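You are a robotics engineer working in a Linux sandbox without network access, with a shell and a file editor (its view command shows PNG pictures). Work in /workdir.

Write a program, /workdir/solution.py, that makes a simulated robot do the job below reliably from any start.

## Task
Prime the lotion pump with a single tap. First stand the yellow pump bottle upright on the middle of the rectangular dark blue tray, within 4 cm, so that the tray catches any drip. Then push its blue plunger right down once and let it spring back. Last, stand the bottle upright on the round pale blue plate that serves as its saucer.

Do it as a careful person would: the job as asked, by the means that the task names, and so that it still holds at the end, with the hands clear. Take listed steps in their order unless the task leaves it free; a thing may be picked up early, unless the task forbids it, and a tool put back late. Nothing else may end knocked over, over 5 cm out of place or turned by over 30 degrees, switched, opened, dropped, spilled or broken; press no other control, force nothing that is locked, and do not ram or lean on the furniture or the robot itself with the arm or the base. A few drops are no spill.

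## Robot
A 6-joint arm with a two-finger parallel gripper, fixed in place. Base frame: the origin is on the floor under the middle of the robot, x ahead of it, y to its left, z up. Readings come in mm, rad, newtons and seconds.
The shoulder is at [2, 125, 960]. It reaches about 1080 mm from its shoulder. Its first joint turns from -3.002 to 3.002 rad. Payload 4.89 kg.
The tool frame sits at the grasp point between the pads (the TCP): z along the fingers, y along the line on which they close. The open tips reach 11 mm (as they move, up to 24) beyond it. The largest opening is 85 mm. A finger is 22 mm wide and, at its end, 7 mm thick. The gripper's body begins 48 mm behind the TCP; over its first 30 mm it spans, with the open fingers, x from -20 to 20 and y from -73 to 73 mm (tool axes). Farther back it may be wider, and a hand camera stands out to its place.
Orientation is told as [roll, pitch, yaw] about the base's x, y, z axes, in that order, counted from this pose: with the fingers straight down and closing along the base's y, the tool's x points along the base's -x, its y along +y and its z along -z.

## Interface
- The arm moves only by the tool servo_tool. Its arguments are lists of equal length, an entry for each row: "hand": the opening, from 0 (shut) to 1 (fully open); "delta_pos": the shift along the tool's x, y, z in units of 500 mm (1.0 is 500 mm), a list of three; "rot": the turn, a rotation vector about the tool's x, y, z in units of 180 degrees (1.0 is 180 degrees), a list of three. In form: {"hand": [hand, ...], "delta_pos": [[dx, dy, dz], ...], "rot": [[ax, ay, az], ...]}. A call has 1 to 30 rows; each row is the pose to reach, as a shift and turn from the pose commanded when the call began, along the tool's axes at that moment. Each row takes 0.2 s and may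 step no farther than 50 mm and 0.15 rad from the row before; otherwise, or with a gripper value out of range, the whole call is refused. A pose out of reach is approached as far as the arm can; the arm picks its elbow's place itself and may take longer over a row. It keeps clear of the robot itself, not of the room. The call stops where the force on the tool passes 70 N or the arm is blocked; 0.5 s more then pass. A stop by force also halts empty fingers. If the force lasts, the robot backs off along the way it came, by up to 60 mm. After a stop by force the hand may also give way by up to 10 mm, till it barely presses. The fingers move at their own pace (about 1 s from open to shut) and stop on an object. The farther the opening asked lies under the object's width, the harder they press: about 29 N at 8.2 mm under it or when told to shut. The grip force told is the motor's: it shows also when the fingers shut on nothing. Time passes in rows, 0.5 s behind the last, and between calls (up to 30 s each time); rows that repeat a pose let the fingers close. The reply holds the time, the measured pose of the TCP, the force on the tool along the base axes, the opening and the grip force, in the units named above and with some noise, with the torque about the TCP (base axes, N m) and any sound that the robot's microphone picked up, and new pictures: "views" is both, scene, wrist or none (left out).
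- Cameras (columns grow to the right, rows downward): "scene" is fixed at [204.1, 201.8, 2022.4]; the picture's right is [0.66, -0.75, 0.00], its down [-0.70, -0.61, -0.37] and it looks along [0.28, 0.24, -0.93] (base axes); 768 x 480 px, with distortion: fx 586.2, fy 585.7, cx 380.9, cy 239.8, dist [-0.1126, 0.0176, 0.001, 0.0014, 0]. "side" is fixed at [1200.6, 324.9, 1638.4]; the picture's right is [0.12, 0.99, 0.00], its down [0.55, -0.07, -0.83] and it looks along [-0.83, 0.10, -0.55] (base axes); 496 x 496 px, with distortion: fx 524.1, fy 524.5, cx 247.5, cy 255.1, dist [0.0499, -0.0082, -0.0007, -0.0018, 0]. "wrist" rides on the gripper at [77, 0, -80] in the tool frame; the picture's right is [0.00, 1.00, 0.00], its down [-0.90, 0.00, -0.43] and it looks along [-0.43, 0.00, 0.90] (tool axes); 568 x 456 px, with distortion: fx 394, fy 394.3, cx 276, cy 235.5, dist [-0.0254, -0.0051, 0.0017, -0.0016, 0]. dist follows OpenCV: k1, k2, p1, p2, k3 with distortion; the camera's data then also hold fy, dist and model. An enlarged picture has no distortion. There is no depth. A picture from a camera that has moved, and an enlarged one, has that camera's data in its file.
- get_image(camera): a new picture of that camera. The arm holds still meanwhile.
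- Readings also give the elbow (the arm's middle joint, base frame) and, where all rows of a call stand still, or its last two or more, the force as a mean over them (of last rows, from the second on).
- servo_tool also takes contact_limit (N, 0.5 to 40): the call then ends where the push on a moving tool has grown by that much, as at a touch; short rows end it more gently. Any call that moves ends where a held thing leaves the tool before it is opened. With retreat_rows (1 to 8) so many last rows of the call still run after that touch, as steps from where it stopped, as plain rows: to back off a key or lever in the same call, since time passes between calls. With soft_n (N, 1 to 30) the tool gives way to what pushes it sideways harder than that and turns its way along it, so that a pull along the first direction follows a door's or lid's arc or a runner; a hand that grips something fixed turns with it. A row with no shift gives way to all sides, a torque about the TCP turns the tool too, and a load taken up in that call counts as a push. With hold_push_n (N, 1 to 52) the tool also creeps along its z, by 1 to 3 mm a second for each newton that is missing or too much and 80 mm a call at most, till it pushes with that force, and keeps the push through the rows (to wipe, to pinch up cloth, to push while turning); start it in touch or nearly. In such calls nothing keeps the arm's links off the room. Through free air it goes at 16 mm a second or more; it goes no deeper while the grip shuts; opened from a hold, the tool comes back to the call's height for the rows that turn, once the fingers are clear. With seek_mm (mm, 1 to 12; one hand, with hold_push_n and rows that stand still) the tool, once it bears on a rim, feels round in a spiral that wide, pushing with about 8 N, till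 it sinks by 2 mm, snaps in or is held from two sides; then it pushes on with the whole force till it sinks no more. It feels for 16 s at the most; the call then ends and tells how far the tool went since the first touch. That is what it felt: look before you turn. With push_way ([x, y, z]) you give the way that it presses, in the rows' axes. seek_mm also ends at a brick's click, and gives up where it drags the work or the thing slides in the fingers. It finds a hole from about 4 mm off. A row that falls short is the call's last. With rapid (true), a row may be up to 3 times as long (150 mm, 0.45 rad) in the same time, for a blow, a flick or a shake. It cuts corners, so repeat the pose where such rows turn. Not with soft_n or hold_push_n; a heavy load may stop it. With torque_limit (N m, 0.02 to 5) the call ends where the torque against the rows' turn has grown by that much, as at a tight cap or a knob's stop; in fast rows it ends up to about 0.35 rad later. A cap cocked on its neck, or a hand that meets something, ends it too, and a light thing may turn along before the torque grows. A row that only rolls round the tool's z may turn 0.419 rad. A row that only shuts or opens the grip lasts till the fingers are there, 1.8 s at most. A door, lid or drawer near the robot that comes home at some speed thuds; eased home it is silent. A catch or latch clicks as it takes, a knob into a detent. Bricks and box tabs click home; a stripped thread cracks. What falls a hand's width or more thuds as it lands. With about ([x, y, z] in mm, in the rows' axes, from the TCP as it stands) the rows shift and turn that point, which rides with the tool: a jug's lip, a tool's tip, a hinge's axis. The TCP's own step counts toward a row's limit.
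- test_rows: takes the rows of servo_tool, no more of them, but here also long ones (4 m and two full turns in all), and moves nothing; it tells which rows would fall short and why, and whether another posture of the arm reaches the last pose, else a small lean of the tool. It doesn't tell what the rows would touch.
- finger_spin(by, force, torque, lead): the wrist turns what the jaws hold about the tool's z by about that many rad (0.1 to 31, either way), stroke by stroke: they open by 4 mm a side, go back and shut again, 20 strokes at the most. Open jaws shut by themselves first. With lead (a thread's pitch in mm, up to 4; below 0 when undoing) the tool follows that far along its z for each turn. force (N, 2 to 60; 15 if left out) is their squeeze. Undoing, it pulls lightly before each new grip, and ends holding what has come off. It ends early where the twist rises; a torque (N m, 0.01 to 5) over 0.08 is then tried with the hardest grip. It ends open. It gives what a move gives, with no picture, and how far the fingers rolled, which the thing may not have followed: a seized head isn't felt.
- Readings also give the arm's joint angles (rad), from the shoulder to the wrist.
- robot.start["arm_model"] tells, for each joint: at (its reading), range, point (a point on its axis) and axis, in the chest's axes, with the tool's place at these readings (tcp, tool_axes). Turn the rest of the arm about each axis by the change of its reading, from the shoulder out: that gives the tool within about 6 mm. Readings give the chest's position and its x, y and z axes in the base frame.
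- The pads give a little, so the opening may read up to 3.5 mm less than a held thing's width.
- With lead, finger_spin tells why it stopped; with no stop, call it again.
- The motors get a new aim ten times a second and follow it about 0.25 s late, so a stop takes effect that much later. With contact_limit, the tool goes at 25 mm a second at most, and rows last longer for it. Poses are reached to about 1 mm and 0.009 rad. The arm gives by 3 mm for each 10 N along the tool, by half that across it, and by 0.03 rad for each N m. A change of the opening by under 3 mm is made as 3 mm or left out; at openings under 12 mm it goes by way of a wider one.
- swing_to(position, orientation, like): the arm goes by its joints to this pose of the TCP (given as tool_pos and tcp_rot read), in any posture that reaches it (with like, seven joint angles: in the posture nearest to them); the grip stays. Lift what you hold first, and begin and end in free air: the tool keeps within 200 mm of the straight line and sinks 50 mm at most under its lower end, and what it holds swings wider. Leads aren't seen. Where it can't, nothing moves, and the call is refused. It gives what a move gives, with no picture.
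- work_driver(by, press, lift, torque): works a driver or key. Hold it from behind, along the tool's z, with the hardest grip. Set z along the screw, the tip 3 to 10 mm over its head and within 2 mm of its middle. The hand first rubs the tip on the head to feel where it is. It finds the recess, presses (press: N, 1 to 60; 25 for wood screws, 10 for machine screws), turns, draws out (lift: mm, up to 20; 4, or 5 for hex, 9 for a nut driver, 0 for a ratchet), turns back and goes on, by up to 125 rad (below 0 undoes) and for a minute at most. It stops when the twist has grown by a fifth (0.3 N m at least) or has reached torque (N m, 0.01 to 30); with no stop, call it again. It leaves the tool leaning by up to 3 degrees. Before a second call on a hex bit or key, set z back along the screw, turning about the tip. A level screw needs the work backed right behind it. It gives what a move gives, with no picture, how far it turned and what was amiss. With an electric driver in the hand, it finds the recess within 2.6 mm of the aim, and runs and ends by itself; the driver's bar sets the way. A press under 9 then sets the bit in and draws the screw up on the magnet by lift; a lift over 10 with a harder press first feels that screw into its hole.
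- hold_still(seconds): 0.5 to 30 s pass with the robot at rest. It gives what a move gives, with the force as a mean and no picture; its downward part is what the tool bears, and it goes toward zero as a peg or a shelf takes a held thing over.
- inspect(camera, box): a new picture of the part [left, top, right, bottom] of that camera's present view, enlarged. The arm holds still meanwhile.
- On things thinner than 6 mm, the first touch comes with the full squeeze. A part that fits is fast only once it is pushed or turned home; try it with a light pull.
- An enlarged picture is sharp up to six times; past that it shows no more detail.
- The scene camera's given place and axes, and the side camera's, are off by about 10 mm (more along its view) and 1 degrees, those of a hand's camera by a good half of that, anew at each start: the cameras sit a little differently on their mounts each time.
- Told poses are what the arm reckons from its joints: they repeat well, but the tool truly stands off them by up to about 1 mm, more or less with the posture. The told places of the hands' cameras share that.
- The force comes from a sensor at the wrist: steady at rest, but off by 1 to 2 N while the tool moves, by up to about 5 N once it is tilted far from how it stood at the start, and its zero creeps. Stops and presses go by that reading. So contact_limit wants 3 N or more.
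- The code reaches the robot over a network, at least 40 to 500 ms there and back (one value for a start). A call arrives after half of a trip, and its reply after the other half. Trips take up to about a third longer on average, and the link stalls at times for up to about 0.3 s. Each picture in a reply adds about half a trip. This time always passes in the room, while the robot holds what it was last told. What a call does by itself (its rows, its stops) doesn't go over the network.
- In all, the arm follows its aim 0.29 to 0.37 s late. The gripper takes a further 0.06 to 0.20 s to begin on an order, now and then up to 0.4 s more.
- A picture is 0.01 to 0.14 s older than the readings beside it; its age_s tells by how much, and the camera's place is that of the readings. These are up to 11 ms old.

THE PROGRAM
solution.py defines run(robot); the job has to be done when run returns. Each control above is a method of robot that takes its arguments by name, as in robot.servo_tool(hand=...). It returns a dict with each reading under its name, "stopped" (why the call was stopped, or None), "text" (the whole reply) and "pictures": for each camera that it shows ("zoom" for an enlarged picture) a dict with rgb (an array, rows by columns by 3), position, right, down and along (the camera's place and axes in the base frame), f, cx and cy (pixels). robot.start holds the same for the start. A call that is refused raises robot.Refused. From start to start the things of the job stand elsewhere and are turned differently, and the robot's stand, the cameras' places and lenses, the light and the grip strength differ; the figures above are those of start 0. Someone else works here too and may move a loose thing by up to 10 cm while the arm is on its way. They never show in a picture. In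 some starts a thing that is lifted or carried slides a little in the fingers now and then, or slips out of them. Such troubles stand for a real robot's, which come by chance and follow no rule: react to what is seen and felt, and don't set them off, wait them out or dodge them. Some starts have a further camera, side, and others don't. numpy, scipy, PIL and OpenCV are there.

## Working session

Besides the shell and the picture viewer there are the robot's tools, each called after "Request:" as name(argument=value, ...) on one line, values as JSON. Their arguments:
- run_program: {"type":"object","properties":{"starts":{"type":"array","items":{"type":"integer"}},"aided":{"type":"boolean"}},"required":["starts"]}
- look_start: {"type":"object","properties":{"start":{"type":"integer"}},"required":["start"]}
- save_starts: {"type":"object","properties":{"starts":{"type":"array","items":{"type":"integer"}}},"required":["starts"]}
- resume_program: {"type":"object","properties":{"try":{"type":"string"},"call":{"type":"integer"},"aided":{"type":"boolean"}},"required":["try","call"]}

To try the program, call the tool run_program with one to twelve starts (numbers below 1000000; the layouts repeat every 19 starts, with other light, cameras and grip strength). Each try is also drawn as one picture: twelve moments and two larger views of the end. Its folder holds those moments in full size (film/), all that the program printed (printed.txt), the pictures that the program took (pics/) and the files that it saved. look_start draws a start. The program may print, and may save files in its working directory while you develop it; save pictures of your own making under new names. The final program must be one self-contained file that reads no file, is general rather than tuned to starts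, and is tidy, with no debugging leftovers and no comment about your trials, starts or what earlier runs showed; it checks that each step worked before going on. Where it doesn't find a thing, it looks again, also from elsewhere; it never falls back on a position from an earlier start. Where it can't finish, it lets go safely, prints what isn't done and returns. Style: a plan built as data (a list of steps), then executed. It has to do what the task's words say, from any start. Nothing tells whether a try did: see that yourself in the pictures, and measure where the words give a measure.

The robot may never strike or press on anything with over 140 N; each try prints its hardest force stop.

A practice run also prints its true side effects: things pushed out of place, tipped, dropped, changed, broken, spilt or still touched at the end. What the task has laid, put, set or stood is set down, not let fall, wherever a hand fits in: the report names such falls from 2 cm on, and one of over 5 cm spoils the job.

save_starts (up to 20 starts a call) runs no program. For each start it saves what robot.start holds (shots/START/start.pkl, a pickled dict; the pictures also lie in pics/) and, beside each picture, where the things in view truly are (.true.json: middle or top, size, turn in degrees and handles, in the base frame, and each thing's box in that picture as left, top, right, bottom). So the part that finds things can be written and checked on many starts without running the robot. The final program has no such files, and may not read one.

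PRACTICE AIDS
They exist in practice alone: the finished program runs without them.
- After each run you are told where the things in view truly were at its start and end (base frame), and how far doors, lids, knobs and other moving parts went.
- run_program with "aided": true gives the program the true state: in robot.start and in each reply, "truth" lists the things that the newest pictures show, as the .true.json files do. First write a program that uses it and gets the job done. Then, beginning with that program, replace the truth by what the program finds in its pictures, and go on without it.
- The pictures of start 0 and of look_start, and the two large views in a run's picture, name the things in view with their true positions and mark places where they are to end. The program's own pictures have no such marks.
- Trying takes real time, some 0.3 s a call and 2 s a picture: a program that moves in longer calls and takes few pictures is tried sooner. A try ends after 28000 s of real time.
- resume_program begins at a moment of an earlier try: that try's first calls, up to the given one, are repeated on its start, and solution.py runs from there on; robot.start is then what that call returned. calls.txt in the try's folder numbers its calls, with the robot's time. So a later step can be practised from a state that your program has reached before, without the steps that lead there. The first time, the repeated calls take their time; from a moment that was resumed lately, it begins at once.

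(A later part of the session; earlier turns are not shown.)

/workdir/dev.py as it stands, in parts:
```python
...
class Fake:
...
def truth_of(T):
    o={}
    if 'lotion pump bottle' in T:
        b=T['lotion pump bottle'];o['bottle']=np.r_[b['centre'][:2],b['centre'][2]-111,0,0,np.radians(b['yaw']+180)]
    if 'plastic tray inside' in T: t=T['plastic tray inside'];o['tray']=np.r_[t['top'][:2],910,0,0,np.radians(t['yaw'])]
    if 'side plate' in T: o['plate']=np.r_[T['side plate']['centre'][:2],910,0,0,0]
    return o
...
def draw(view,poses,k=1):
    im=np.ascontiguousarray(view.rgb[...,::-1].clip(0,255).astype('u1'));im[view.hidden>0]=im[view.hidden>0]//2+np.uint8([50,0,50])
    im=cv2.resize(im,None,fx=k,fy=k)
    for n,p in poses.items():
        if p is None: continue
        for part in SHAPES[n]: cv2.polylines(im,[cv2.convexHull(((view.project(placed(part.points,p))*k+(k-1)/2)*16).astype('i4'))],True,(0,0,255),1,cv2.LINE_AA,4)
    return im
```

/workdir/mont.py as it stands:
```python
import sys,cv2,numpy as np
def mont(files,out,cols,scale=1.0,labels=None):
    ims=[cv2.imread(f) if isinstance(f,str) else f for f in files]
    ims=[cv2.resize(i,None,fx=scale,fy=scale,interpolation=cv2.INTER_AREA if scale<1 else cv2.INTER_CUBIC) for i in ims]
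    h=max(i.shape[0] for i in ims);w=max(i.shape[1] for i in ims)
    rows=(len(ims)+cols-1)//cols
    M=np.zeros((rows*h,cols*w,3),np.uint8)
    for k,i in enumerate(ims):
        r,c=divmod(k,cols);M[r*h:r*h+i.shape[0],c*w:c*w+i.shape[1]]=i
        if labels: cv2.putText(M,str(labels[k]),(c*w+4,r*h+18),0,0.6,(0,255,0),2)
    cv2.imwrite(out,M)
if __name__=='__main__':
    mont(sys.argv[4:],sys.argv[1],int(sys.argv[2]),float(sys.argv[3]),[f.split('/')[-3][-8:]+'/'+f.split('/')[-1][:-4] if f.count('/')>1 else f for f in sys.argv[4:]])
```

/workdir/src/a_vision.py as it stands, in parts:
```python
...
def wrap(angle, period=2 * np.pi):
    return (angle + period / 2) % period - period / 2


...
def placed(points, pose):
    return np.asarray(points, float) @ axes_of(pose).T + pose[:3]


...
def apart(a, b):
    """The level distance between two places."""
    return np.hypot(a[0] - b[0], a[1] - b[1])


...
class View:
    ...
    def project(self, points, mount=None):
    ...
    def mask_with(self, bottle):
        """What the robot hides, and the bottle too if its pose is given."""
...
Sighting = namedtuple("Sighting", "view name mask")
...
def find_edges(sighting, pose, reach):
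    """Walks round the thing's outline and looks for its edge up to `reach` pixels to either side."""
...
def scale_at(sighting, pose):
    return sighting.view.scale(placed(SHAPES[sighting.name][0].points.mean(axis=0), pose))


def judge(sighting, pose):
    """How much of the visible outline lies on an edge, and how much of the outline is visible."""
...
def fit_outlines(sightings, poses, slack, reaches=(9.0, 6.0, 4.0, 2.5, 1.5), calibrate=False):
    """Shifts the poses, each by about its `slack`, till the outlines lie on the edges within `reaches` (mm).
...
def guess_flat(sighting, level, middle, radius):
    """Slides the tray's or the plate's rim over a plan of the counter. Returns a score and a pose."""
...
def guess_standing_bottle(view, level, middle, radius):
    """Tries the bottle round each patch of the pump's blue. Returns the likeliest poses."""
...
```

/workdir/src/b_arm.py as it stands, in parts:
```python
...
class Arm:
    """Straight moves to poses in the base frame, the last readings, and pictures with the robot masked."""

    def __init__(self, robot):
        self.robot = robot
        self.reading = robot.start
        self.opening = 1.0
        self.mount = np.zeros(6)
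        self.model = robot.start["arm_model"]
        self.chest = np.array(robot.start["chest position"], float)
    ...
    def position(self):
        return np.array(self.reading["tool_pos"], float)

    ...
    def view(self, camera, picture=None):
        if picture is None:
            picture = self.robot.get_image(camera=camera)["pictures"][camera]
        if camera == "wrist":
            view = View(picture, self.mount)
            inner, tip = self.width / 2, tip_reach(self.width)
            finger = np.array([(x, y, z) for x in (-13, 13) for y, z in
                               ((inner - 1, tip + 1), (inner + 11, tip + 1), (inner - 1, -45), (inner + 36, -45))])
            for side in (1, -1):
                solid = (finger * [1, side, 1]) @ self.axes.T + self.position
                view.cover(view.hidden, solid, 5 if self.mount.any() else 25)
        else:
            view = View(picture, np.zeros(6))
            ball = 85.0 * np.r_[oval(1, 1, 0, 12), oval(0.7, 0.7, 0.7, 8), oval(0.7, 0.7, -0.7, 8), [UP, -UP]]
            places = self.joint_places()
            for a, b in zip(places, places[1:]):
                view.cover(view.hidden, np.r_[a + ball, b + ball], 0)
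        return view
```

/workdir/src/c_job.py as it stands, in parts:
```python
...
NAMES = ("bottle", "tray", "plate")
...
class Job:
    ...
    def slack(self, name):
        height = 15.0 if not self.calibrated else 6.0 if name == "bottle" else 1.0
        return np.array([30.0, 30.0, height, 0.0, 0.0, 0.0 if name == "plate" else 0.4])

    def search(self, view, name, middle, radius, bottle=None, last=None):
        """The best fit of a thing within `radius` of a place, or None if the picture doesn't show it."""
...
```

View /workdir/runs/007_start17/film.png

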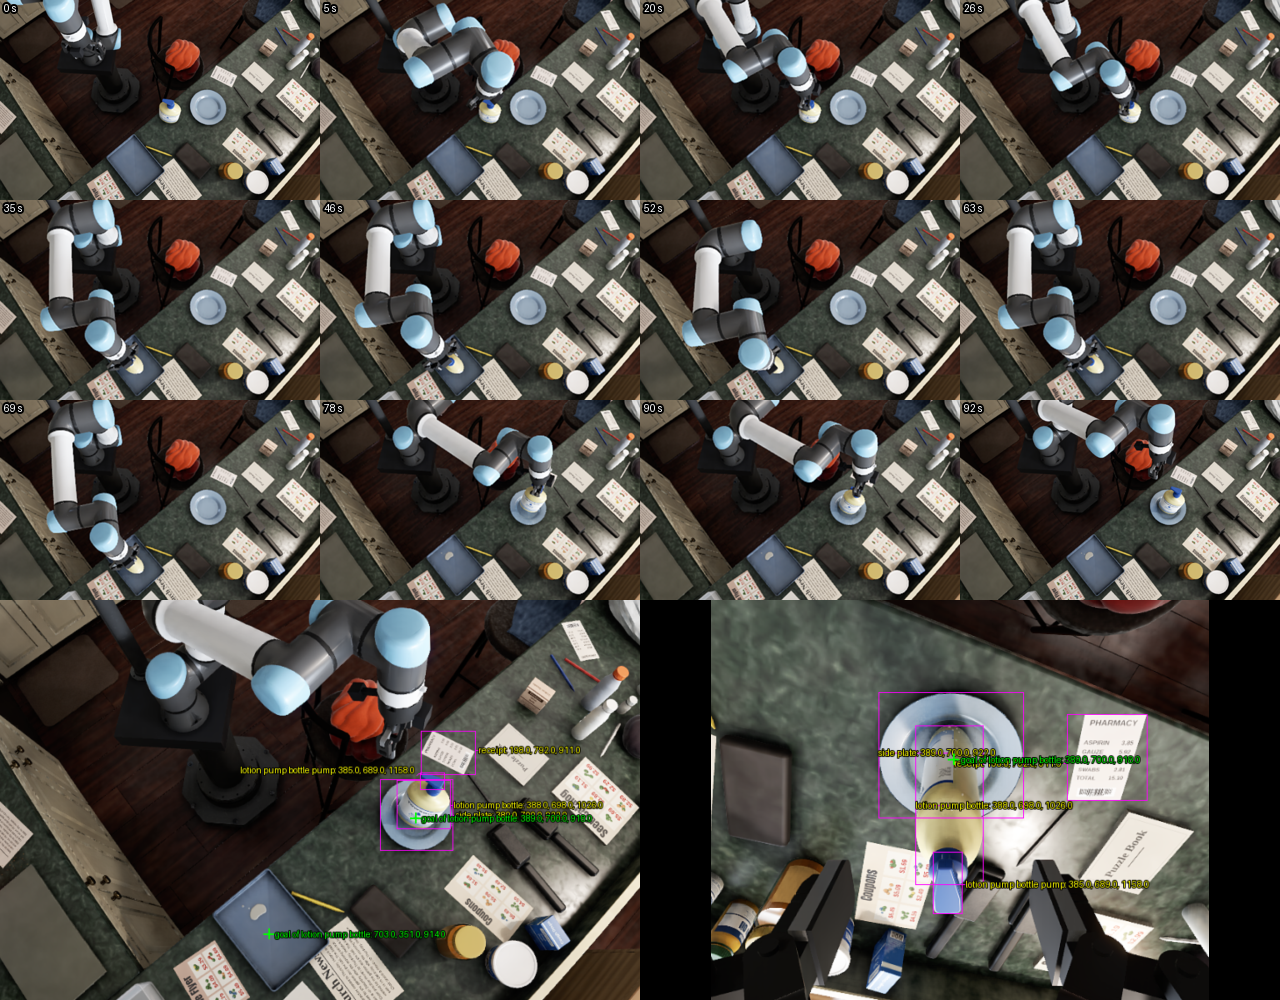

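Request:
run_program(starts=[100,101,102,103,104,105,106,107,108,109,110,111], aided=true)

```text
start 100: the program ran to its end; ended at 101 s after 68 calls; force stops 0; side effects: none; picture: runs/008_start100/film.png
truly, at the start (base frame, mm): lotion pump bottle middle [472.0, 436.0, 1021.0], turned -157.0 degrees; plastic tray inside top [703.0, 280.0, 914.0], turned -135.0 degrees; lotion pump bottle pump middle [481.0, 440.0, 1153.0], slid to -0.0 (shut 0.0, open 13.0); side plate middle [389.0, 629.0, 922.0], turned -135.0 degrees
truly, at the end (base frame, mm): lotion pump bottle middle [389.0, 628.0, 1026.0], turned -116.0 degrees; plastic tray inside top [703.0, 280.0, 914.0], turned -135.0 degrees; lotion pump bottle pump middle [393.0, 637.0, 1158.0], slid to -0.0 (shut 0.0, open 13.0); side plate middle [389.0, 629.0, 922.0], turned -135.0 degrees; receipt middle [198.0, 721.0, 911.0], its own corners [[262.0, 763.0, 910.0], [189.0, 797.0, 910.0], [134.0, 679.0, 910.0], [207.0, 645.0, 910.0]], 100% lying open
truly, parts that move: lotion pump bottle pump slides from 0 (shut) to 13 (open) mm: -0 at the start, -0 to 13 on the way, -0 at the end
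Done: the pump is primed and the bottle stands on the plate.

start 101: the program ran to its end; ended at 123 s after 79 calls; force stops 0; side effects: none; picture: runs/008_start101/film.png
truly, at the start (base frame, mm): lotion pump bottle middle [446.0, 431.0, 1021.0], turned 34.0 degrees; plastic tray inside top [667.0, 316.0, 914.0], turned -135.0 degrees; lotion pump bottle pump middle [438.0, 425.0, 1153.0], slid to -0.0 (shut 0.0, open 13.0); side plate middle [389.0, 639.0, 922.0], turned -136.0 degrees
truly, at the end (base frame, mm): lotion pump bottle middle [390.0, 638.0, 1026.0], turned 63.0 degrees; plastic tray inside top [667.0, 316.0, 914.0], turned -135.0 degrees; lotion pump bottle pump middle [386.0, 629.0, 1158.0], slid to -0.0 (shut 0.0, open 13.0); side plate middle [389.0, 639.0, 922.0], turned -136.0 degrees; lid middle [672.0, 757.0, 1054.0], turned -127.0 degrees
truly, parts that move: lotion pump bottle pump slides from 0 (shut) to 13 (open) mm: -0 at the start, -0 to 13 on the way, -0 at the end
The bottle slipped out of the fingers; taking it again.
Done: the pump is primed and the bottle stands on the plate.

start 102: the program ran to its end; ended at 92 s after 69 calls; force stops 0; side effects: none; picture: runs/008_start102/film.png
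truly, at the start (base frame, mm): lotion pump bottle middle [548.0, 472.0, 1021.0], turned -109.0 degrees; plastic tray inside top [738.0, 316.0, 914.0], turned -135.0 degrees; lotion pump bottle pump middle [551.0, 481.0, 1153.0], slid to -0.0 (shut 0.0, open 13.0); side plate middle [450.0, 663.0, 922.0], turned -133.0 degrees
truly, at the end (base frame, mm): lotion pump bottle middle [449.0, 661.0, 1026.0], turned -119.0 degrees; plastic tray inside top [738.0, 316.0, 913.0], turned -135.0 degrees; lotion pump bottle pump middle [454.0, 670.0, 1158.0], slid to -0.0 (shut 0.0, open 13.0); side plate middle [450.0, 663.0, 922.0], turned -133.0 degrees; receipt middle [233.0, 757.0, 911.0], its own corners [[297.0, 799.0, 910.0], [224.0, 832.0, 910.0], [169.0, 715.0, 910.0], [242.0, 681.0, 910.0]], 100% lying open
truly, parts that move: lotion pump bottle pump slides from 0 (shut) to 13 (open) mm: -0 at the start, -0 to 13 on the way, -0 at the end; clothespin jaw turns from 0 (shut) to 12 (open) degrees: -0 at the start, -0 to -0 on the way, -0 at the end
Done: the pump is primed and the bottle stands on the plate.

start 103: the program ran to its end; ended at 113 s after 67 calls; force stops 0; side effects: none; picture: runs/008_start103/film.png
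truly, at the start (base frame, mm): lotion pump bottle middle [402.0, 441.0, 1021.0], turned 168.0 degrees; plastic tray inside top [632.0, 280.0, 914.0], turned -135.0 degrees; lotion pump bottle pump middle [412.0, 439.0, 1153.0], slid to -0.0 (shut 0.0, open 13.0); side plate middle [347.0, 650.0, 922.0], turned 46.0 degrees
truly, at the end (base frame, mm): lotion pump bottle middle [347.0, 650.0, 1026.0], turned -113.0 degrees; plastic tray inside top [632.0, 280.0, 914.0], turned -135.0 degrees; lotion pump bottle pump middle [350.0, 659.0, 1158.0], slid to -0.0 (shut 0.0, open 13.0); side plate middle [347.0, 650.0, 922.0], turned 46.0 degrees; lid middle [636.0, 721.0, 1054.0], turned -127.0 degrees; receipt middle [127.0, 721.0, 911.0], its own corners [[191.0, 763.0, 910.0], [118.0, 797.0, 910.0], [63.0, 679.0, 910.0], [136.0, 645.0, 910.0]], 100% lying open; ballpoint pen middle [246.0, 815.0, 914.0], turned -55.0 degrees
truly, parts that move: lotion pump bottle pump slides from 0 (shut) to 13 (open) mm: -0 at the start, -0 to 13 on the way, -0 at the end; clothespin jaw turns from 0 (shut) to 12 (open) degrees: -0 at the start, -0 to -0 on the way, -0 at the end; clothespin jaw turns from 0 (shut) to 12 (open) degrees: -0 at the start, -0 to -0 on the way, -0 at the end; clothespin jaw turns from 0 (shut) to 12 (open) degrees: -0 at the start, -0 to -0 on the way, -0 at the end
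Done: the pump is primed and the bottle stands on the plate.

start 104: the program ran to its end; ended at 96 s after 67 calls; force stops 0; side effects: none; picture: runs/008_start104/film.png
truly, at the start (base frame, mm): lotion pump bottle middle [509.0, 446.0, 1021.0], turned -39.0 degrees; plastic tray inside top [703.0, 280.0, 914.0], turned -135.0 degrees; lotion pump bottle pump middle [501.0, 452.0, 1153.0], slid to -0.0 (shut 0.0, open 13.0); side plate middle [411.0, 617.0, 922.0], turned 139.0 degrees
truly, at the end (base frame, mm): lotion pump bottle middle [412.0, 616.0, 1026.0], turned 60.0 degrees; plastic tray inside top [703.0, 280.0, 914.0], turned -135.0 degrees; lotion pump bottle pump middle [407.0, 607.0, 1158.0], slid to -0.0 (shut 0.0, open 13.0); side plate middle [411.0, 617.0, 922.0], turned 139.0 degrees; receipt middle [198.0, 721.0, 911.0], its own corners [[262.0, 763.0, 910.0], [189.0, 797.0, 910.0], [134.0, 679.0, 910.0], [207.0, 645.0, 910.0]], 100% lying open
truly, parts that move: lotion pump bottle pump slides from 0 (shut) to 13 (open) mm: -0 at the start, -0 to 13 on the way, -0 at the end
Done: the pump is primed and the bottle stands on the plate.

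start 105: the program ran to its end; ended at 90 s after 67 calls; force stops 0; side effects: none; picture: runs/008_start105/film.png
truly, at the start (base frame, mm): lotion pump bottle middle [443.0, 525.0, 1021.0], turned -130.0 degrees; plastic tray inside top [667.0, 316.0, 914.0], turned -135.0 degrees; lotion pump bottle pump middle [450.0, 533.0, 1153.0], slid to -0.0 (shut 0.0, open 13.0); side plate middle [353.0, 665.0, 922.0], turned -135.0 degrees
truly, at the end (base frame, mm): lotion pump bottle middle [352.0, 663.0, 1026.0], turned -108.0 degrees; plastic tray inside top [667.0, 316.0, 914.0], turned -135.0 degrees; lotion pump bottle pump middle [355.0, 672.0, 1158.0], slid to -0.0 (shut 0.0, open 13.0); side plate middle [353.0, 665.0, 922.0], turned -135.0 degrees; receipt middle [162.0, 757.0, 911.0], its own corners [[226.0, 799.0, 910.0], [154.0, 832.0, 910.0], [99.0, 715.0, 910.0], [171.0, 681.0, 910.0]], 100% lying open
truly, parts that move: lotion pump bottle pump slides from 0 (shut) to 13 (open) mm: -0 at the start, -0 to 13 on the way, -0 at the end; clothespin jaw turns from 0 (shut) to 12 (open) degrees: -0 at the start, -0 to -0 on the way, -0 at the end
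Done: the pump is primed and the bottle stands on the plate.

start 106: the program ran to its end; ended at 106 s after 67 calls; force stops 0; side effects: none; picture: runs/008_start106/film.png
truly, at the start (base frame, mm): lotion pump bottle middle [402.0, 463.0, 1021.0], turned 58.0 degrees; plastic tray inside top [667.0, 316.0, 914.0], turned -135.0 degrees; lotion pump bottle pump middle [397.0, 455.0, 1153.0], slid to -0.0 (shut 0.0, open 13.0); side plate middle [364.0, 680.0, 922.0], turned 129.0 degrees
truly, at the end (base frame, mm): lotion pump bottle middle [365.0, 680.0, 1026.0], turned 66.0 degrees; plastic tray inside top [667.0, 316.0, 914.0], turned -135.0 degrees; lotion pump bottle pump middle [361.0, 671.0, 1158.0], slid to -0.0 (shut 0.0, open 13.0); side plate middle [364.0, 680.0, 922.0], turned 129.0 degrees; receipt middle [162.0, 757.0, 911.0], its own corners [[226.0, 799.0, 910.0], [154.0, 832.0, 910.0], [99.0, 715.0, 910.0], [171.0, 681.0, 910.0]], 100% lying open; ballpoint pen middle [281.0, 850.0, 914.0], turned -55.0 degrees; lid middle [672.0, 757.0, 1054.0], turned -127.0 degrees
truly, parts that move: lotion pump bottle pump slides from 0 (shut) to 13 (open) mm: -0 at the start, -0 to 13 on the way, -0 at the end; clothespin jaw turns from 0 (shut) to 12 (open) degrees: -0 at the start, -0 to -0 on the way, -0 at the end; clothespin jaw turns from 0 (shut) to 12 (open) degrees: -0 at the start, -0 to -0 on the way, -0 at the end; clothespin jaw turns from 0 (shut) to 12 (open) degrees: -0 at the start, -0 to -0 on the way, -0 at the end; clothespin jaw turns from 0 (shut) to 12 (open) degrees: -0 at the start, -0 to -0 on the way, -0 at the end
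Done: the pump is primed and the bottle stands on the plate.

start 107: the program ran to its end; ended at 115 s after 69 calls; force stops 0; side effects: none; picture: runs/008_start107/film.png
truly, at the start (base frame, mm): lotion pump bottle middle [383.0, 423.0, 1021.0], turned 148.0 degrees; plastic tray inside top [632.0, 280.0, 914.0], turned -135.0 degrees; lotion pump bottle pump middle [392.0, 418.0, 1153.0], slid to -0.0 (shut 0.0, open 13.0); side plate middle [318.0, 629.0, 922.0], turned -135.0 degrees
truly, at the end (base frame, mm): lotion pump bottle middle [317.0, 630.0, 1026.0], turned -111.0 degrees; plastic tray inside top [632.0, 280.0, 913.0], turned -135.0 degrees; lotion pump bottle pump middle [320.0, 639.0, 1158.0], slid to -0.0 (shut 0.0, open 13.0); side plate middle [318.0, 629.0, 922.0], turned -135.0 degrees; receipt middle [127.0, 721.0, 911.0], its own corners [[191.0, 763.0, 910.0], [118.0, 797.0, 910.0], [63.0, 679.0, 910.0], [136.0, 645.0, 910.0]], 100% lying open
truly, parts that move: lotion pump bottle pump slides from 0 (shut) to 13 (open) mm: -0 at the start, -0 to 13 on the way, -0 at the end; clothespin jaw turns from 0 (shut) to 12 (open) degrees: -0 at the start, -0 to -0 on the way, -0 at the end
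Done: the pump is primed and the bottle stands on the plate.

start 108: the program ran to its end; ended at 100 s after 67 calls; force stops 0; side effects: none; picture: runs/008_start108/film.png
truly, at the start (base frame, mm): lotion pump bottle middle [451.0, 512.0, 1021.0], turned 87.0 degrees; plastic tray inside top [667.0, 315.0, 914.0], turned -135.0 degrees; lotion pump bottle pump middle [451.0, 502.0, 1153.0], slid to -0.0 (shut 0.0, open 13.0); side plate middle [342.0, 693.0, 922.0], turned 50.0 degrees
truly, at the end (base frame, mm): lotion pump bottle middle [343.0, 692.0, 1026.0], turned 67.0 degrees; plastic tray inside top [667.0, 315.0, 913.0], turned -135.0 degrees; lotion pump bottle pump middle [339.0, 683.0, 1158.0], slid to -0.0 (shut 0.0, open 13.0); side plate middle [342.0, 693.0, 922.0], turned 50.0 degrees; receipt middle [163.0, 757.0, 911.0], its own corners [[226.0, 799.0, 910.0], [154.0, 832.0, 910.0], [99.0, 715.0, 910.0], [171.0, 681.0, 910.0]], 100% lying open; ballpoint pen middle [282.0, 850.0, 914.0], turned -55.0 degrees
truly, parts that move: lotion pump bottle pump slides from 0 (shut) to 13 (open) mm: -0 at the start, -0 to 13 on the way, -0 at the end; clothespin jaw turns from 0 (shut) to 12 (open) degrees: -0 at the start, -0 to -0 on the way, -0 at the end
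Done: the pump is primed and the bottle stands on the plate.

start 109: the program ran to its end; ended at 104 s after 68 calls; force stops 0; side effects: none; picture: runs/008_start109/film.png
truly, at the start (base frame, mm): lotion pump bottle middle [416.0, 521.0, 1021.0], turned -176.0 degrees; plastic tray inside top [632.0, 351.0, 914.0], turned -135.0 degrees; lotion pump bottle pump middle [426.0, 522.0, 1153.0], slid to -0.0 (shut 0.0, open 13.0); side plate middle [335.0, 724.0, 922.0], turned -37.0 degrees
truly, at the end (base frame, mm): lotion pump bottle middle [335.0, 724.0, 1026.0], turned -110.0 degrees; plastic tray inside top [632.0, 351.0, 913.0], turned -135.0 degrees; lotion pump bottle pump middle [339.0, 733.0, 1158.0], slid to -0.0 (shut 0.0, open 13.0); side plate middle [335.0, 724.0, 922.0], turned -37.0 degrees; receipt middle [127.0, 792.0, 911.0], its own corners [[191.0, 834.0, 910.0], [118.0, 868.0, 910.0], [63.0, 750.0, 910.0], [136.0, 716.0, 910.0]], 100% lying open; lid middle [636.0, 792.0, 1054.0], turned -127.0 degrees; ballpoint pen middle [246.0, 886.0, 914.0], turned -55.0 degrees
truly, parts that move: lotion pump bottle pump slides from 0 (shut) to 13 (open) mm: -0 at the start, -0 to 13 on the way, -0 at the end
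Done: the pump is primed and the bottle stands on the plate.

start 110: the program ran to its end; ended at 104 s after 68 calls; force stops 0; side effects: none; picture: runs/008_start110/film.png
truly, at the start (base frame, mm): lotion pump bottle middle [390.0, 489.0, 1021.0], turned -69.0 degrees; plastic tray inside top [632.0, 351.0, 914.0], turned -135.0 degrees; lotion pump bottle pump middle [386.0, 498.0, 1153.0], slid to -0.0 (shut 0.0, open 13.0); side plate middle [324.0, 726.0, 922.0], turned -149.0 degrees
truly, at the end (base frame, mm): lotion pump bottle middle [325.0, 725.0, 1026.0], turned -109.0 degrees; plastic tray inside top [632.0, 351.0, 914.0], turned -135.0 degrees; lotion pump bottle pump middle [328.0, 735.0, 1158.0], slid to -0.0 (shut 0.0, open 13.0); side plate middle [324.0, 726.0, 922.0], turned -149.0 degrees; receipt middle [127.0, 792.0, 911.0], its own corners [[191.0, 834.0, 910.0], [118.0, 868.0, 910.0], [63.0, 750.0, 910.0], [136.0, 716.0, 910.0]], 100% lying open; ballpoint pen middle [246.0, 886.0, 914.0], turned -55.0 degrees; lid middle [636.0, 792.0, 1054.0], turned -127.0 degrees
truly, parts that move: lotion pump bottle pump slides from 0 (shut) to 13 (open) mm: -0 at the start, -0 to 13 on the way, -0 at the end; clothespin jaw turns from 0 (shut) to 12 (open) degrees: -0 at the start, -0 to -0 on the way, -0 at the end
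Done: the pump is primed and the bottle stands on the plate.

start 111: the program ran to its end; ended at 105 s after 69 calls; force stops 0; side effects: none; picture: runs/008_start111/film.png
truly, at the start (base frame, mm): lotion pump bottle middle [476.0, 537.0, 1021.0], turned 64.0 degrees; plastic tray inside top [703.0, 351.0, 914.0], turned -135.0 degrees; lotion pump bottle pump middle [472.0, 529.0, 1153.0], slid to -0.0 (shut 0.0, open 13.0); side plate middle [389.0, 700.0, 922.0], turned -135.0 degrees
truly, at the end (base frame, mm): lotion pump bottle middle [388.0, 699.0, 1026.0], turned 64.0 degrees; plastic tray inside top [703.0, 351.0, 914.0], turned -135.0 degrees; lotion pump bottle pump middle [384.0, 690.0, 1158.0], slid to -0.0 (shut 0.0, open 13.0); side plate middle [389.0, 700.0, 922.0], turned -135.0 degrees; receipt middle [198.0, 792.0, 911.0], its own corners [[262.0, 834.0, 910.0], [189.0, 868.0, 910.0], [134.0, 750.0, 910.0], [207.0, 716.0, 910.0]], 100% lying open
truly, parts that move: lotion pump bottle pump slides from 0 (shut) to 13 (open) mm: -0 at the start, -0 to 13 on the way, -0 at the end; clothespin jaw turns from 0 (shut) to 12 (open) degrees: -0 at the start, -0 to -0 on the way, -0 at the end
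Done: the pump is primed and the bottle stands on the plate.
```

```bash
cd /workdir; cat > stats.py <<'E'
import sys,glob,re,pickle,numpy as np
for d in sorted(sum([glob.glob(f'runs/{a}_start*') for a in sys.argv[1:]],[])):
    L=open(d+'/log.txt').read().splitlines()
    n=lambda k:sum(l.startswith('> '+k) for l in L)
    sup=lambda k:[float(m.group(1)) for l in L for m in [re.search(r'see %s .* sup ([\d.]+)'%k,l)] if m]
    none=[l.split()[1][0] for l in L if re.search(r'see \w+ None',l)]
    lev=[l for l in L if '= calibrate' in l]
    holds=[float(l.split(',')[-1][:-1]) for l in L if l.strip().startswith('hold')]
    # tap
    i=[k for k,l in enumerate(L) if l.startswith('> poise')]
    tap=[]
    if i:
        for l in L[i[0]:]:
            m=re.search(r'servo [\d.]+ \[.*, ([\d.]+)\] Fz ([-\d.]+) w 0.[0-9]',l)
            if m: tap.append((float(m.group(1)),float(m.group(2))))
    print(d[5:],'pick',n('pick_up'),'close',n('close_on'),'rec',n('recover'),'find',n('find'),'cal',n('calibrate'),lev and lev[-1].split()[4][:5],'minsup',[min(sup(k) or [0]) for k in('bottle','tray','plate')],''.join(none),'hold',holds,'tap',' '.join(f'{z-1175:.1f}/{f:.0f}' for z,f in tap[1:-1]))
E
python3 stats.py 008; grep -n -B14 -A16 "> recover" runs/008_start101/log.txt
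```

```text
008_start100 pick 2 close 2 rec 0 find 0 cal 1 910.4 minsup [0.78, 0.89, 1.0] pt hold [221.5, 222.2, 218.9, 219.0] tap 21.7/0 11.7/3 3.8/18 -0.6/28 -0.7/34
008_start101 pick 3 close 3 rec 1 find 0 cal 1 909.6 minsup [0.79, 0.86, 1.0] t hold [215.9, 216.6, 217.3, 217.1] tap 21.1/1 12.5/2 5.2/18 -0.2/30 -0.2/35
008_start102 pick 2 close 2 rec 0 find 0 cal 1 909.6 minsup [0.76, 0.93, 1.0] pt hold [217.9, 217.3, 217.1, 218.0] tap 21.6/-0 12.2/2 6.1/18 -0.6/33 -0.8/39
008_start103 pick 2 close 2 rec 0 find 0 cal 1 909.5 minsup [0.76, 0.89, 1.0] t hold [217.4, 217.0, 216.2, 217.0] tap 21.6/0 11.8/2 3.0/16 -0.8/26
008_start104 pick 2 close 2 rec 0 find 0 cal 1 909.7 minsup [0.74, 0.83, 1.0] pt hold [217.0, 217.0, 216.5, 216.0] tap 20.8/0 11.2/2 2.7/16 -1.2/26 -1.3/33
008_start105 pick 2 close 2 rec 0 find 0 cal 1 909.4 minsup [0.83, 0.78, 0.85] t hold [217.4, 216.4, 226.4, 226.4] tap 21.0/0 10.7/3 2.5/15 -1.4/26
008_start106 pick 2 close 2 rec 0 find 0 cal 1 909.5 minsup [0.81, 0.83, 1.0] t hold [216.6, 216.9, 217.2, 216.5] tap 20.6/-1 11.3/2 2.5/14 -0.7/25
008_start107 pick 2 close 2 rec 0 find 0 cal 1 909.8 minsup [0.85, 0.73, 1.0] pt hold [216.2, 215.7, 218.0, 217.4] tap 21.5/0 12.2/2 3.6/16 -0.3/26
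008_start108 pick 2 close 2 rec 0 find 0 cal 1 911.2 minsup [0.82, 0.87, 1.0] pt hold [216.6, 215.7, 216.9, 216.6] tap 21.5/0 12.0/2 2.5/14 0.2/24
008_start109 pick 2 close 2 rec 0 find 0 cal 1 910.5 minsup [0.85, 0.92, 1.0] pt hold [217.1, 217.0, 218.0, 217.9] tap 22.2/0 11.9/2 4.5/18 -0.4/30 -0.4/37
008_start110 pick 2 close 2 rec 0 find 0 cal 1 910.2 minsup [0.83, 0.79, 1.0] pt hold [215.2, 215.4, 217.3, 217.4] tap 20.5/-0 12.5/2 4.5/17 -0.4/27 -0.4/32
008_start111 pick 2 close 2 rec 0 find 0 cal 1 910.4 minsup [0.83, 0.87, 1.0] pt hold [216.2, 216.5, 217.0, 217.4] tap 21.2/0 11.6/2 3.0/15 -0.4/26
31-> pick_up tray
32-   #13 None
33-   #14 servo 25.6 [442.8, 428.8, 1208.1] Fz 0.4 w 68.4  
34-      TRUE bottle [446.0, 431.0] 910.0 yaw -146.0 tilt 0
35-      see bottle [445.4 430.6 909.4 t0.0 y-146] sup 0.85 sh 0.96 0.1s
36-   #16 servo 27.4 [442.9, 428.5, 1188.0] Fz 1.2 w 68.4  
37-   #17 servo 30.5 [442.1, 429.1, 1133.2] Fz 0.9 w 68.4  
38-> close_on_collar
39-      TRUE bottle [446.0, 431.0] 910.0 yaw -146.0 tilt 0
40-      see bottle [445.3 430.8 909.5 t0.0 y-147] sup 0.79 sh 0.83 0.2s
41-   #19 servo 32.2 [441.9, 429.0, 1133.3] Fz 1.1 w 68.4  
42-   #20 servo 34.1 [443.0, 428.6, 1133.3] Fz 1.22 w 32.8  
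43-> bring_over tray
44-   #21 servo 36.2 [442.7, 429.0, 1177.2] Fz 0.75 w 22.0 stopped in row 7: the held thing left the tool; th 
45:> recover
46-> release
47-   #22 servo 37.9 [442.7, 429.0, 1177.1] Fz 0.52 w 68.0  
48-   #23 servo 40.1 [442.6, 428.9, 1251.8] Fz -0.2 w 68.0  
49-      TRUE bottle [446.0, 432.0] 910.0 yaw -145.0 tilt 0
50-      see bottle [444.5 431.9 909.5 t0.0 y-146] sup 0.90 sh 0.93 0.1s
51-> pick_up tray
52-   #25 None
53-   #26 servo 42.3 [442.1, 430.1, 1208.6] Fz 0.4 w 68.0  
54-      TRUE bottle [446.0, 432.0] 910.0 yaw -145.0 tilt 0
55-      see bottle [444.8 432.1 909.7 t0.0 y-146] sup 0.84 sh 0.96 0.1s
56-   #28 servo 44.2 [442.1, 430.2, 1188.3] Fz 1.1 w 68.0  
57-   #29 servo 47.3 [441.8, 430.4, 1132.9] Fz 0.7 w 68.0  
58-> close_on_collar
59-      TRUE bottle [446.0, 432.0] 910.0 yaw -145.0 tilt 0
60-      see bottle [445.0 432.1 909.5 t0.0 y-146] sup 0.82 sh 0.83 0.1s
61-   #31 servo 49.0 [441.7, 430.4, 1133.1] Fz 0.6 w 68.0  
```

```bash
cd /workdir; cat > replay.py <<'E'
# helpers to look at the pictures of a dev run
import re,sys
from dev import *
from mont import mont
def load(d):
    calls=pickle.load(open(d+'/calls.pkl','rb'));log=open(d+'/log.txt').read()
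    m=re.findall(r'= calibrate True level ([\d.]+) (\[.*?\])',log)
    mount=np.array(eval(m[-1][1])) if m else np.zeros(6)
    return calls,mount
def views(d):
    calls,mount=load(d);arm=Arm(Fake(calls[0][2]));arm.mount[:]=mount
    for i,(k,kw,r) in enumerate(calls):
        if 'tool_pos' in r: arm.reading=r
        if k=='get_image' and kw['camera']=='wrist':
            T={t['name']:t for t in r.get('truth',[])}
            yield i,arm,arm.view('wrist',r['pictures']['wrist']),truth_of(T)
def edges_on(view,name,pose,mask,k=2):
    s=Sighting(view,name,mask);sc=scale_at(s,pose);e=find_edges(s,pose,4+2*sc)
    im=draw(view,{},k);ok=e.found&(np.abs(e.offsets)<1.2+.7*sc)
    for p,o in zip(view.project(placed(e.points,pose)),ok): cv2.circle(im,tuple(int(v) for v in p*k+(k-1)/2),2,(0,255,0) if o else (0,0,255),-1)
    return im
E
cat > t_close.py <<'E'
from replay import *
ims=[];lab=[]
for d in ['runs/008_start104','runs/008_start102','runs/008_start103']:
    res=[]
    for i,arm,v,T in views(d):
        if 'bottle' not in T: continue
        s=Sighting(v,'bottle',v.hidden)
        p=fit_outlines([s],{'bottle':T['bottle']},{'bottle':np.array([30,30,6,0,0,.4])})['bottle']
        res.append((judge(s,p).support,i,v,p))
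    res.sort(key=lambda r:r[0])
    for sup,i,v,p in res[:2]: ims.append(edges_on(v,'bottle',p,v.hidden,1));lab.append(f'{d[-3:]} #{i} {sup:.2f}')
mont(ims,'v/close.png',3,1.0,lab)
E
python3 t_close.py; for d in runs/008_*; do grep -m5 "TRUE bottle" $d/log.txt | awk '{print $3,$4}' | uniq | tr '\n' ' '; echo; done
```

```text
[472.0, 436.0] 
[446.0, 431.0] 
[548.0, 472.0] 
[402.0, 441.0] 
[509.0, 446.0] 
[443.0, 525.0] 
[402.0, 463.0] 
[383.0, 423.0] 
[451.0, 512.0] 
[416.0, 521.0] 
[390.0, 489.0] 
[476.0, 537.0] 
```

View /workdir/v/close.png

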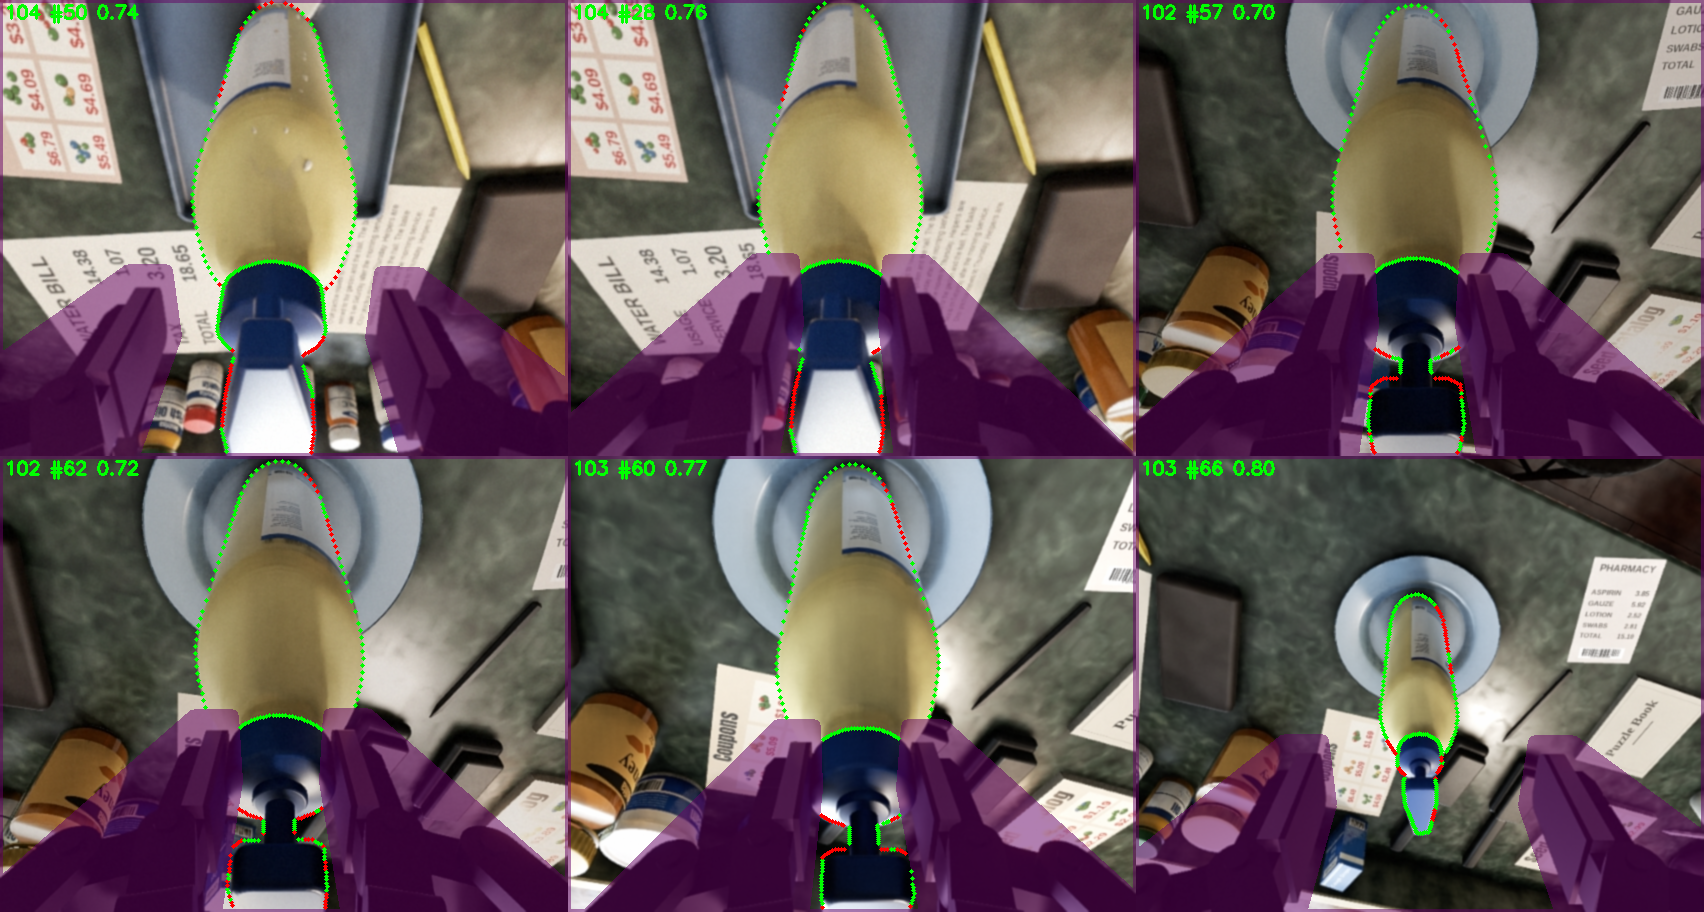

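```bash
cd /workdir; ls runs/008_start100 runs/008_start100/film; cat > t_fp.py <<'E'
from replay import *
exec(open('src/c_job.py').read())
from multiprocessing import Pool
def work(d):
    rng=np.random.default_rng(1);out=[]
    calls,mount=load(d);job=Job(Fake(calls[0][2]));job.level=910;job.calibrated=True
    last={}
    for i,arm,v,T in views(d):
        last.update(T)
        for n in NAMES:
            if n not in last or 'bottle' not in last: continue
            tr=last[n]
            if n=='bottle' and tr[2]>920: continue
            s=Sighting(v,n,v.mask_with(None if n=='bottle' else last['bottle']))
            ref=judge(s,fit_outlines([s],{n:tr},{n:job.slack(n)})[n])
            a=rng.uniform(0,6.28);r=rng.uniform(20,100);g=tr+[r*np.cos(a),r*np.sin(a),0,0,0,rng.normal()*.3*(n!='plate')]
            if n=='bottle': gs=guess_standing_bottle(v,912,g,140)
            else:
                sc,x=guess_flat(s,910,g,140);gs=[x] if sc>.25 else []
            fits=[judge(s,fit_outlines([s],{n:x},{n:job.slack(n)})[n]) for x in gs+[g]]
            out.append((d[-3:],i,n,ref.support,ref.share,[(f.support,f.share,apart(f.pose,tr),abs(wrap(f.pose[5]-tr[5],np.pi if n=='tray' else 2*np.pi))*(n!='plate')) for f in fits]))
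    return out
if __name__=='__main__':
    R=sum(Pool(8).map(work,sorted(glob.glob('runs/008_*'))),[]);pickle.dump(R,open('v/fp.pkl','wb'))
    for n in NAMES:
        rs=[r for r in R if r[2]==n]
        good=np.array([r[3] for r in rs if r[4]>.2]);print(n,len(rs),'ref support pct',np.percentile(good,[0,2,10,50]).round(2))
        wrong=sorted([(round(f[0],2),round(f[1],2),round(f[2]),round(f[3],1),r[0],r[1]) for r in rs for f in r[5] if (f[2]>6 or f[3]>.15) and f[1]>.2],reverse=True)
        print(' wrong',wrong[:14])
        for th in (.72,.6):
            c=[0,0,0]
            for r in rs:
                if r[4]<.25: continue
                f=max([f for f in r[5] if f[0]>th and f[1]>.2],key=lambda f:f[0]+.2*f[1],default=None)
                c[1 if f is None else 0 if f[2]<6 and f[3]<.15 else 2]+=1
            print('  th',th,'right/none/wrong',c)
E
nproc; time python3 t_fp.py
```

```text
runs/008_start100:
calls.pkl
calls.txt
film
film.png
log.txt
pics
printed.txt
solution.py

runs/008_start100/film:
00_0s.png
01_13s.png
02_19s.png
03_30s.png
04_37s.png
05_49s.png
06_54s.png
07_65s.png
08_73s.png
09_85s.png
10_92s.png
11_101s.png
2
bottle 195 ref support pct [0.67 0.74 0.81 0.92]
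 wrong [(np.float64(0.89), np.float64(0.95), 1, np.float64(3.1), '103', 15), (np.float64(0.88), np.float64(0.96), 1, np.float64(3.1), '103', 31), (np.float64(0.88), np.float64(0.95), 0, np.float64(3.1), '103', 46), (np.float64(0.88), np.float64(0.87), 1, np.float64(3.1), '103', 18), (np.float64(0.87), np.float64(0.81), 0, np.float64(3.1), '110', 50), (np.float64(0.86), np.float64(0.81), 0, np.float64(3.1), '110', 50), (np.float64(0.85), np.float64(1.0), 1, np.float64(3.1), '107', 6), (np.float64(0.85), np.float64(1.0), 1, np.float64(3.1), '103', 6), (np.float64(0.85), np.float64(0.95), 0, np.float64(3.1), '110', 31), (np.float64(0.85), np.float64(0.93), 1, np.float64(3.1), '105', 46), (np.float64(0.85), np.float64(0.91), 1, np.float64(3.1), '100', 18), (np.float64(0.85), np.float64(0.82), 1, np.float64(3.1), '109', 18), (np.float64(0.85), np.float64(0.81), 1, np.float64(3.1), '109', 50), (np.float64(0.85), np.float64(0.81), 1, np.float64(3.1), '109', 50)]
  th 0.72 right/none/wrong [158, 11, 26]
  th 0.6 right/none/wrong [161, 7, 27]
tray 219 ref support pct [0.52 0.73 0.85 0.97]
 wrong [(np.float64(0.86), np.float64(0.51), 42, np.float64(0.0), '101', 56), (np.float64(0.71), np.float64(0.22), 67, np.float64(0.0), '103', 46), (np.float64(0.67), np.float64(0.22), 74, np.float64(0.0), '100', 47), (np.float64(0.64), np.float64(0.23), 59, np.float64(1.1), '106', 18), (np.float64(0.46), np.float64(0.37), 53, np.float64(0.5), '111', 11), (np.float64(0.44), np.float64(0.6), 59, np.float64(0.0), '101', 6), (np.float64(0.43), np.float64(0.42), 32, np.float64(0.5), '110', 9), (np.float64(0.42), np.float64(0.89), 31, np.float64(0.0), '103', 3), (np.float64(0.42), np.float64(0.65), 16, np.float64(0.0), '111', 4), (np.float64(0.42), np.float64(0.58), 36, np.float64(0.0), '106', 3), (np.float64(0.41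), np.float64(0.45), 77, np.float64(0.5), '107', 9), (np.float64(0.4), np.float64(0.5), 45, np.float64(0.0), '105', 3), (np.float64(0.4), np.float64(0.45), 54, np.float64(0.5), '105', 9), (np.float64(0.39), np.float64(0.73), 69, np.float64(0.0), '104', 6)]
  th 0.72 right/none/wrong [132, 3, 0]
  th 0.6 right/none/wrong [133, 2, 0]
plate 219 ref support pct [1. 1. 1. 1.]
 wrong [(np.float64(0.55), np.float64(0.26), 159, np.float64(0.0), '103', 23), (np.float64(0.54), np.float64(0.25), 170, np.float64(0.0), '104', 23), (np.float64(0.53), np.float64(0.35), 184, np.float64(0.0), '110', 34), (np.float64(0.51), np.float64(0.32), 196, np.float64(0.0), '107', 36), (np.float64(0.48), np.float64(0.26), 165, np.float64(0.0), '102', 24), (np.float64(0.47), np.float64(0.29), 181, np.float64(0.0), '110', 23), (np.float64(0.47), np.float64(0.27), 163, np.float64(0.0), '101', 35), (np.float64(0.45), np.float64(0.4), 200, np.float64(0.0), '108', 34), (np.float64(0.45), np.float64(0.26), 170, np.float64(0.0), '109', 23), (np.float64(0.43), np.float64(0.27), 177, np.float64(0.0), '106', 23), (np.float64(0.38), np.float64(0.26), 168, np.float64(0.0), '102', 35), (np.float64(0.35), np.float64(0.21), 167, np.float64(0.0), '100', 23), (np.float64(0.32), np.float64(0.23), 169, np.float64(0.0), '105', 23), (np.float64(0.32), np.float64(0.23), 168, np.float64(0.0), '111', 25)]
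  th 0.72 right/none/wrong [116, 0, 0]
  th 0.6 right/none/wrong [116, 0, 0]
real	0m38.752s
user	1m15.831s
sys	0m0.868s
```

```bash
cd /workdir; python3 - <<'E'
import pickle,numpy as np
R=pickle.load(open('v/fp.pkl','rb'))
rs=[r for r in R if r[2]=='bottle']
w=sorted([(round(float(f[0]),2),round(float(f[1]),2),round(f[2]),round(float(f[3]),1),r[0],r[1]) for r in rs for f in r[5] if (f[2]>5 or .15<f[3]<3.0) and f[1]>.2],reverse=True)
print(w[:20])
print(sorted([(round(float(r[3]),2),round(float(r[4]),2),r[0],r[1]) for r in R if r[2]=='tray' and r[4]>.2])[:8])
E
cat > t_diff.py <<'E'
import cv2,glob,sys,numpy as np
from mont import mont
ims=[];lab=[]
for d in sorted(glob.glob(f'runs/{sys.argv[1]}_start*')):
    f=sorted(glob.glob(d+'/film/*.png'));a,b=cv2.imread(f[0]),cv2.imread(f[-1])
    ims.append(np.clip(cv2.absdiff(a,b).astype(int)*3+b//5,0,255).astype('u1'));lab.append(d[-3:])
mont(ims,'v/diff.png',4,0.55,lab)
E
python3 t_diff.py 008
```

```text
[(0.65, 1.0, 3, 3.0, '100', 50), (0.63, 0.67, 1, 2.3, '107', 18), (0.6, 1.0, 4, 3.0, '100', 50), (0.6, 0.7, 9, 2.9, '105', 28), (0.58, 0.95, 2, 0.5, '103', 63), (0.58, 0.72, 9, 2.9, '103', 60), (0.58, 0.71, 8, 2.9, '103', 28), (0.57, 0.94, 3, 0.6, '107', 65), (0.56, 1.0, 11, 2.9, '106', 67), (0.55, 0.92, 6, 3.0, '105', 18), (0.55, 0.72, 9, 2.9, '100', 61), (0.55, 0.69, 9, 2.9, '102', 29), (0.55, 0.69, 9, 2.9, '102', 29), (0.54, 0.69, 6, 2.9, '102', 62), (0.53, 0.72, 12, 2.9, '105', 60), (0.52, 1.0, 1, 1.5, '102', 6), (0.5, 1.0, 1, 1.6, '101', 12), (0.5, 1.0, 0, 1.5, '100', 12), (0.5, 0.33, 71, 0.1, '105', 18), (0.49, 1.0, 3, 0.2, '109', 68)]
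[(0.52, 0.42, '101', 30), (0.6, 0.43, '101', 18), (0.72, 0.43, '107', 9), (0.74, 0.42, '110', 9), (0.76, 0.35, '100', 18), (0.76, 0.45, '105', 9), (0.81, 0.24, '106', 15), (0.81, 0.65, '101', 15)]
```

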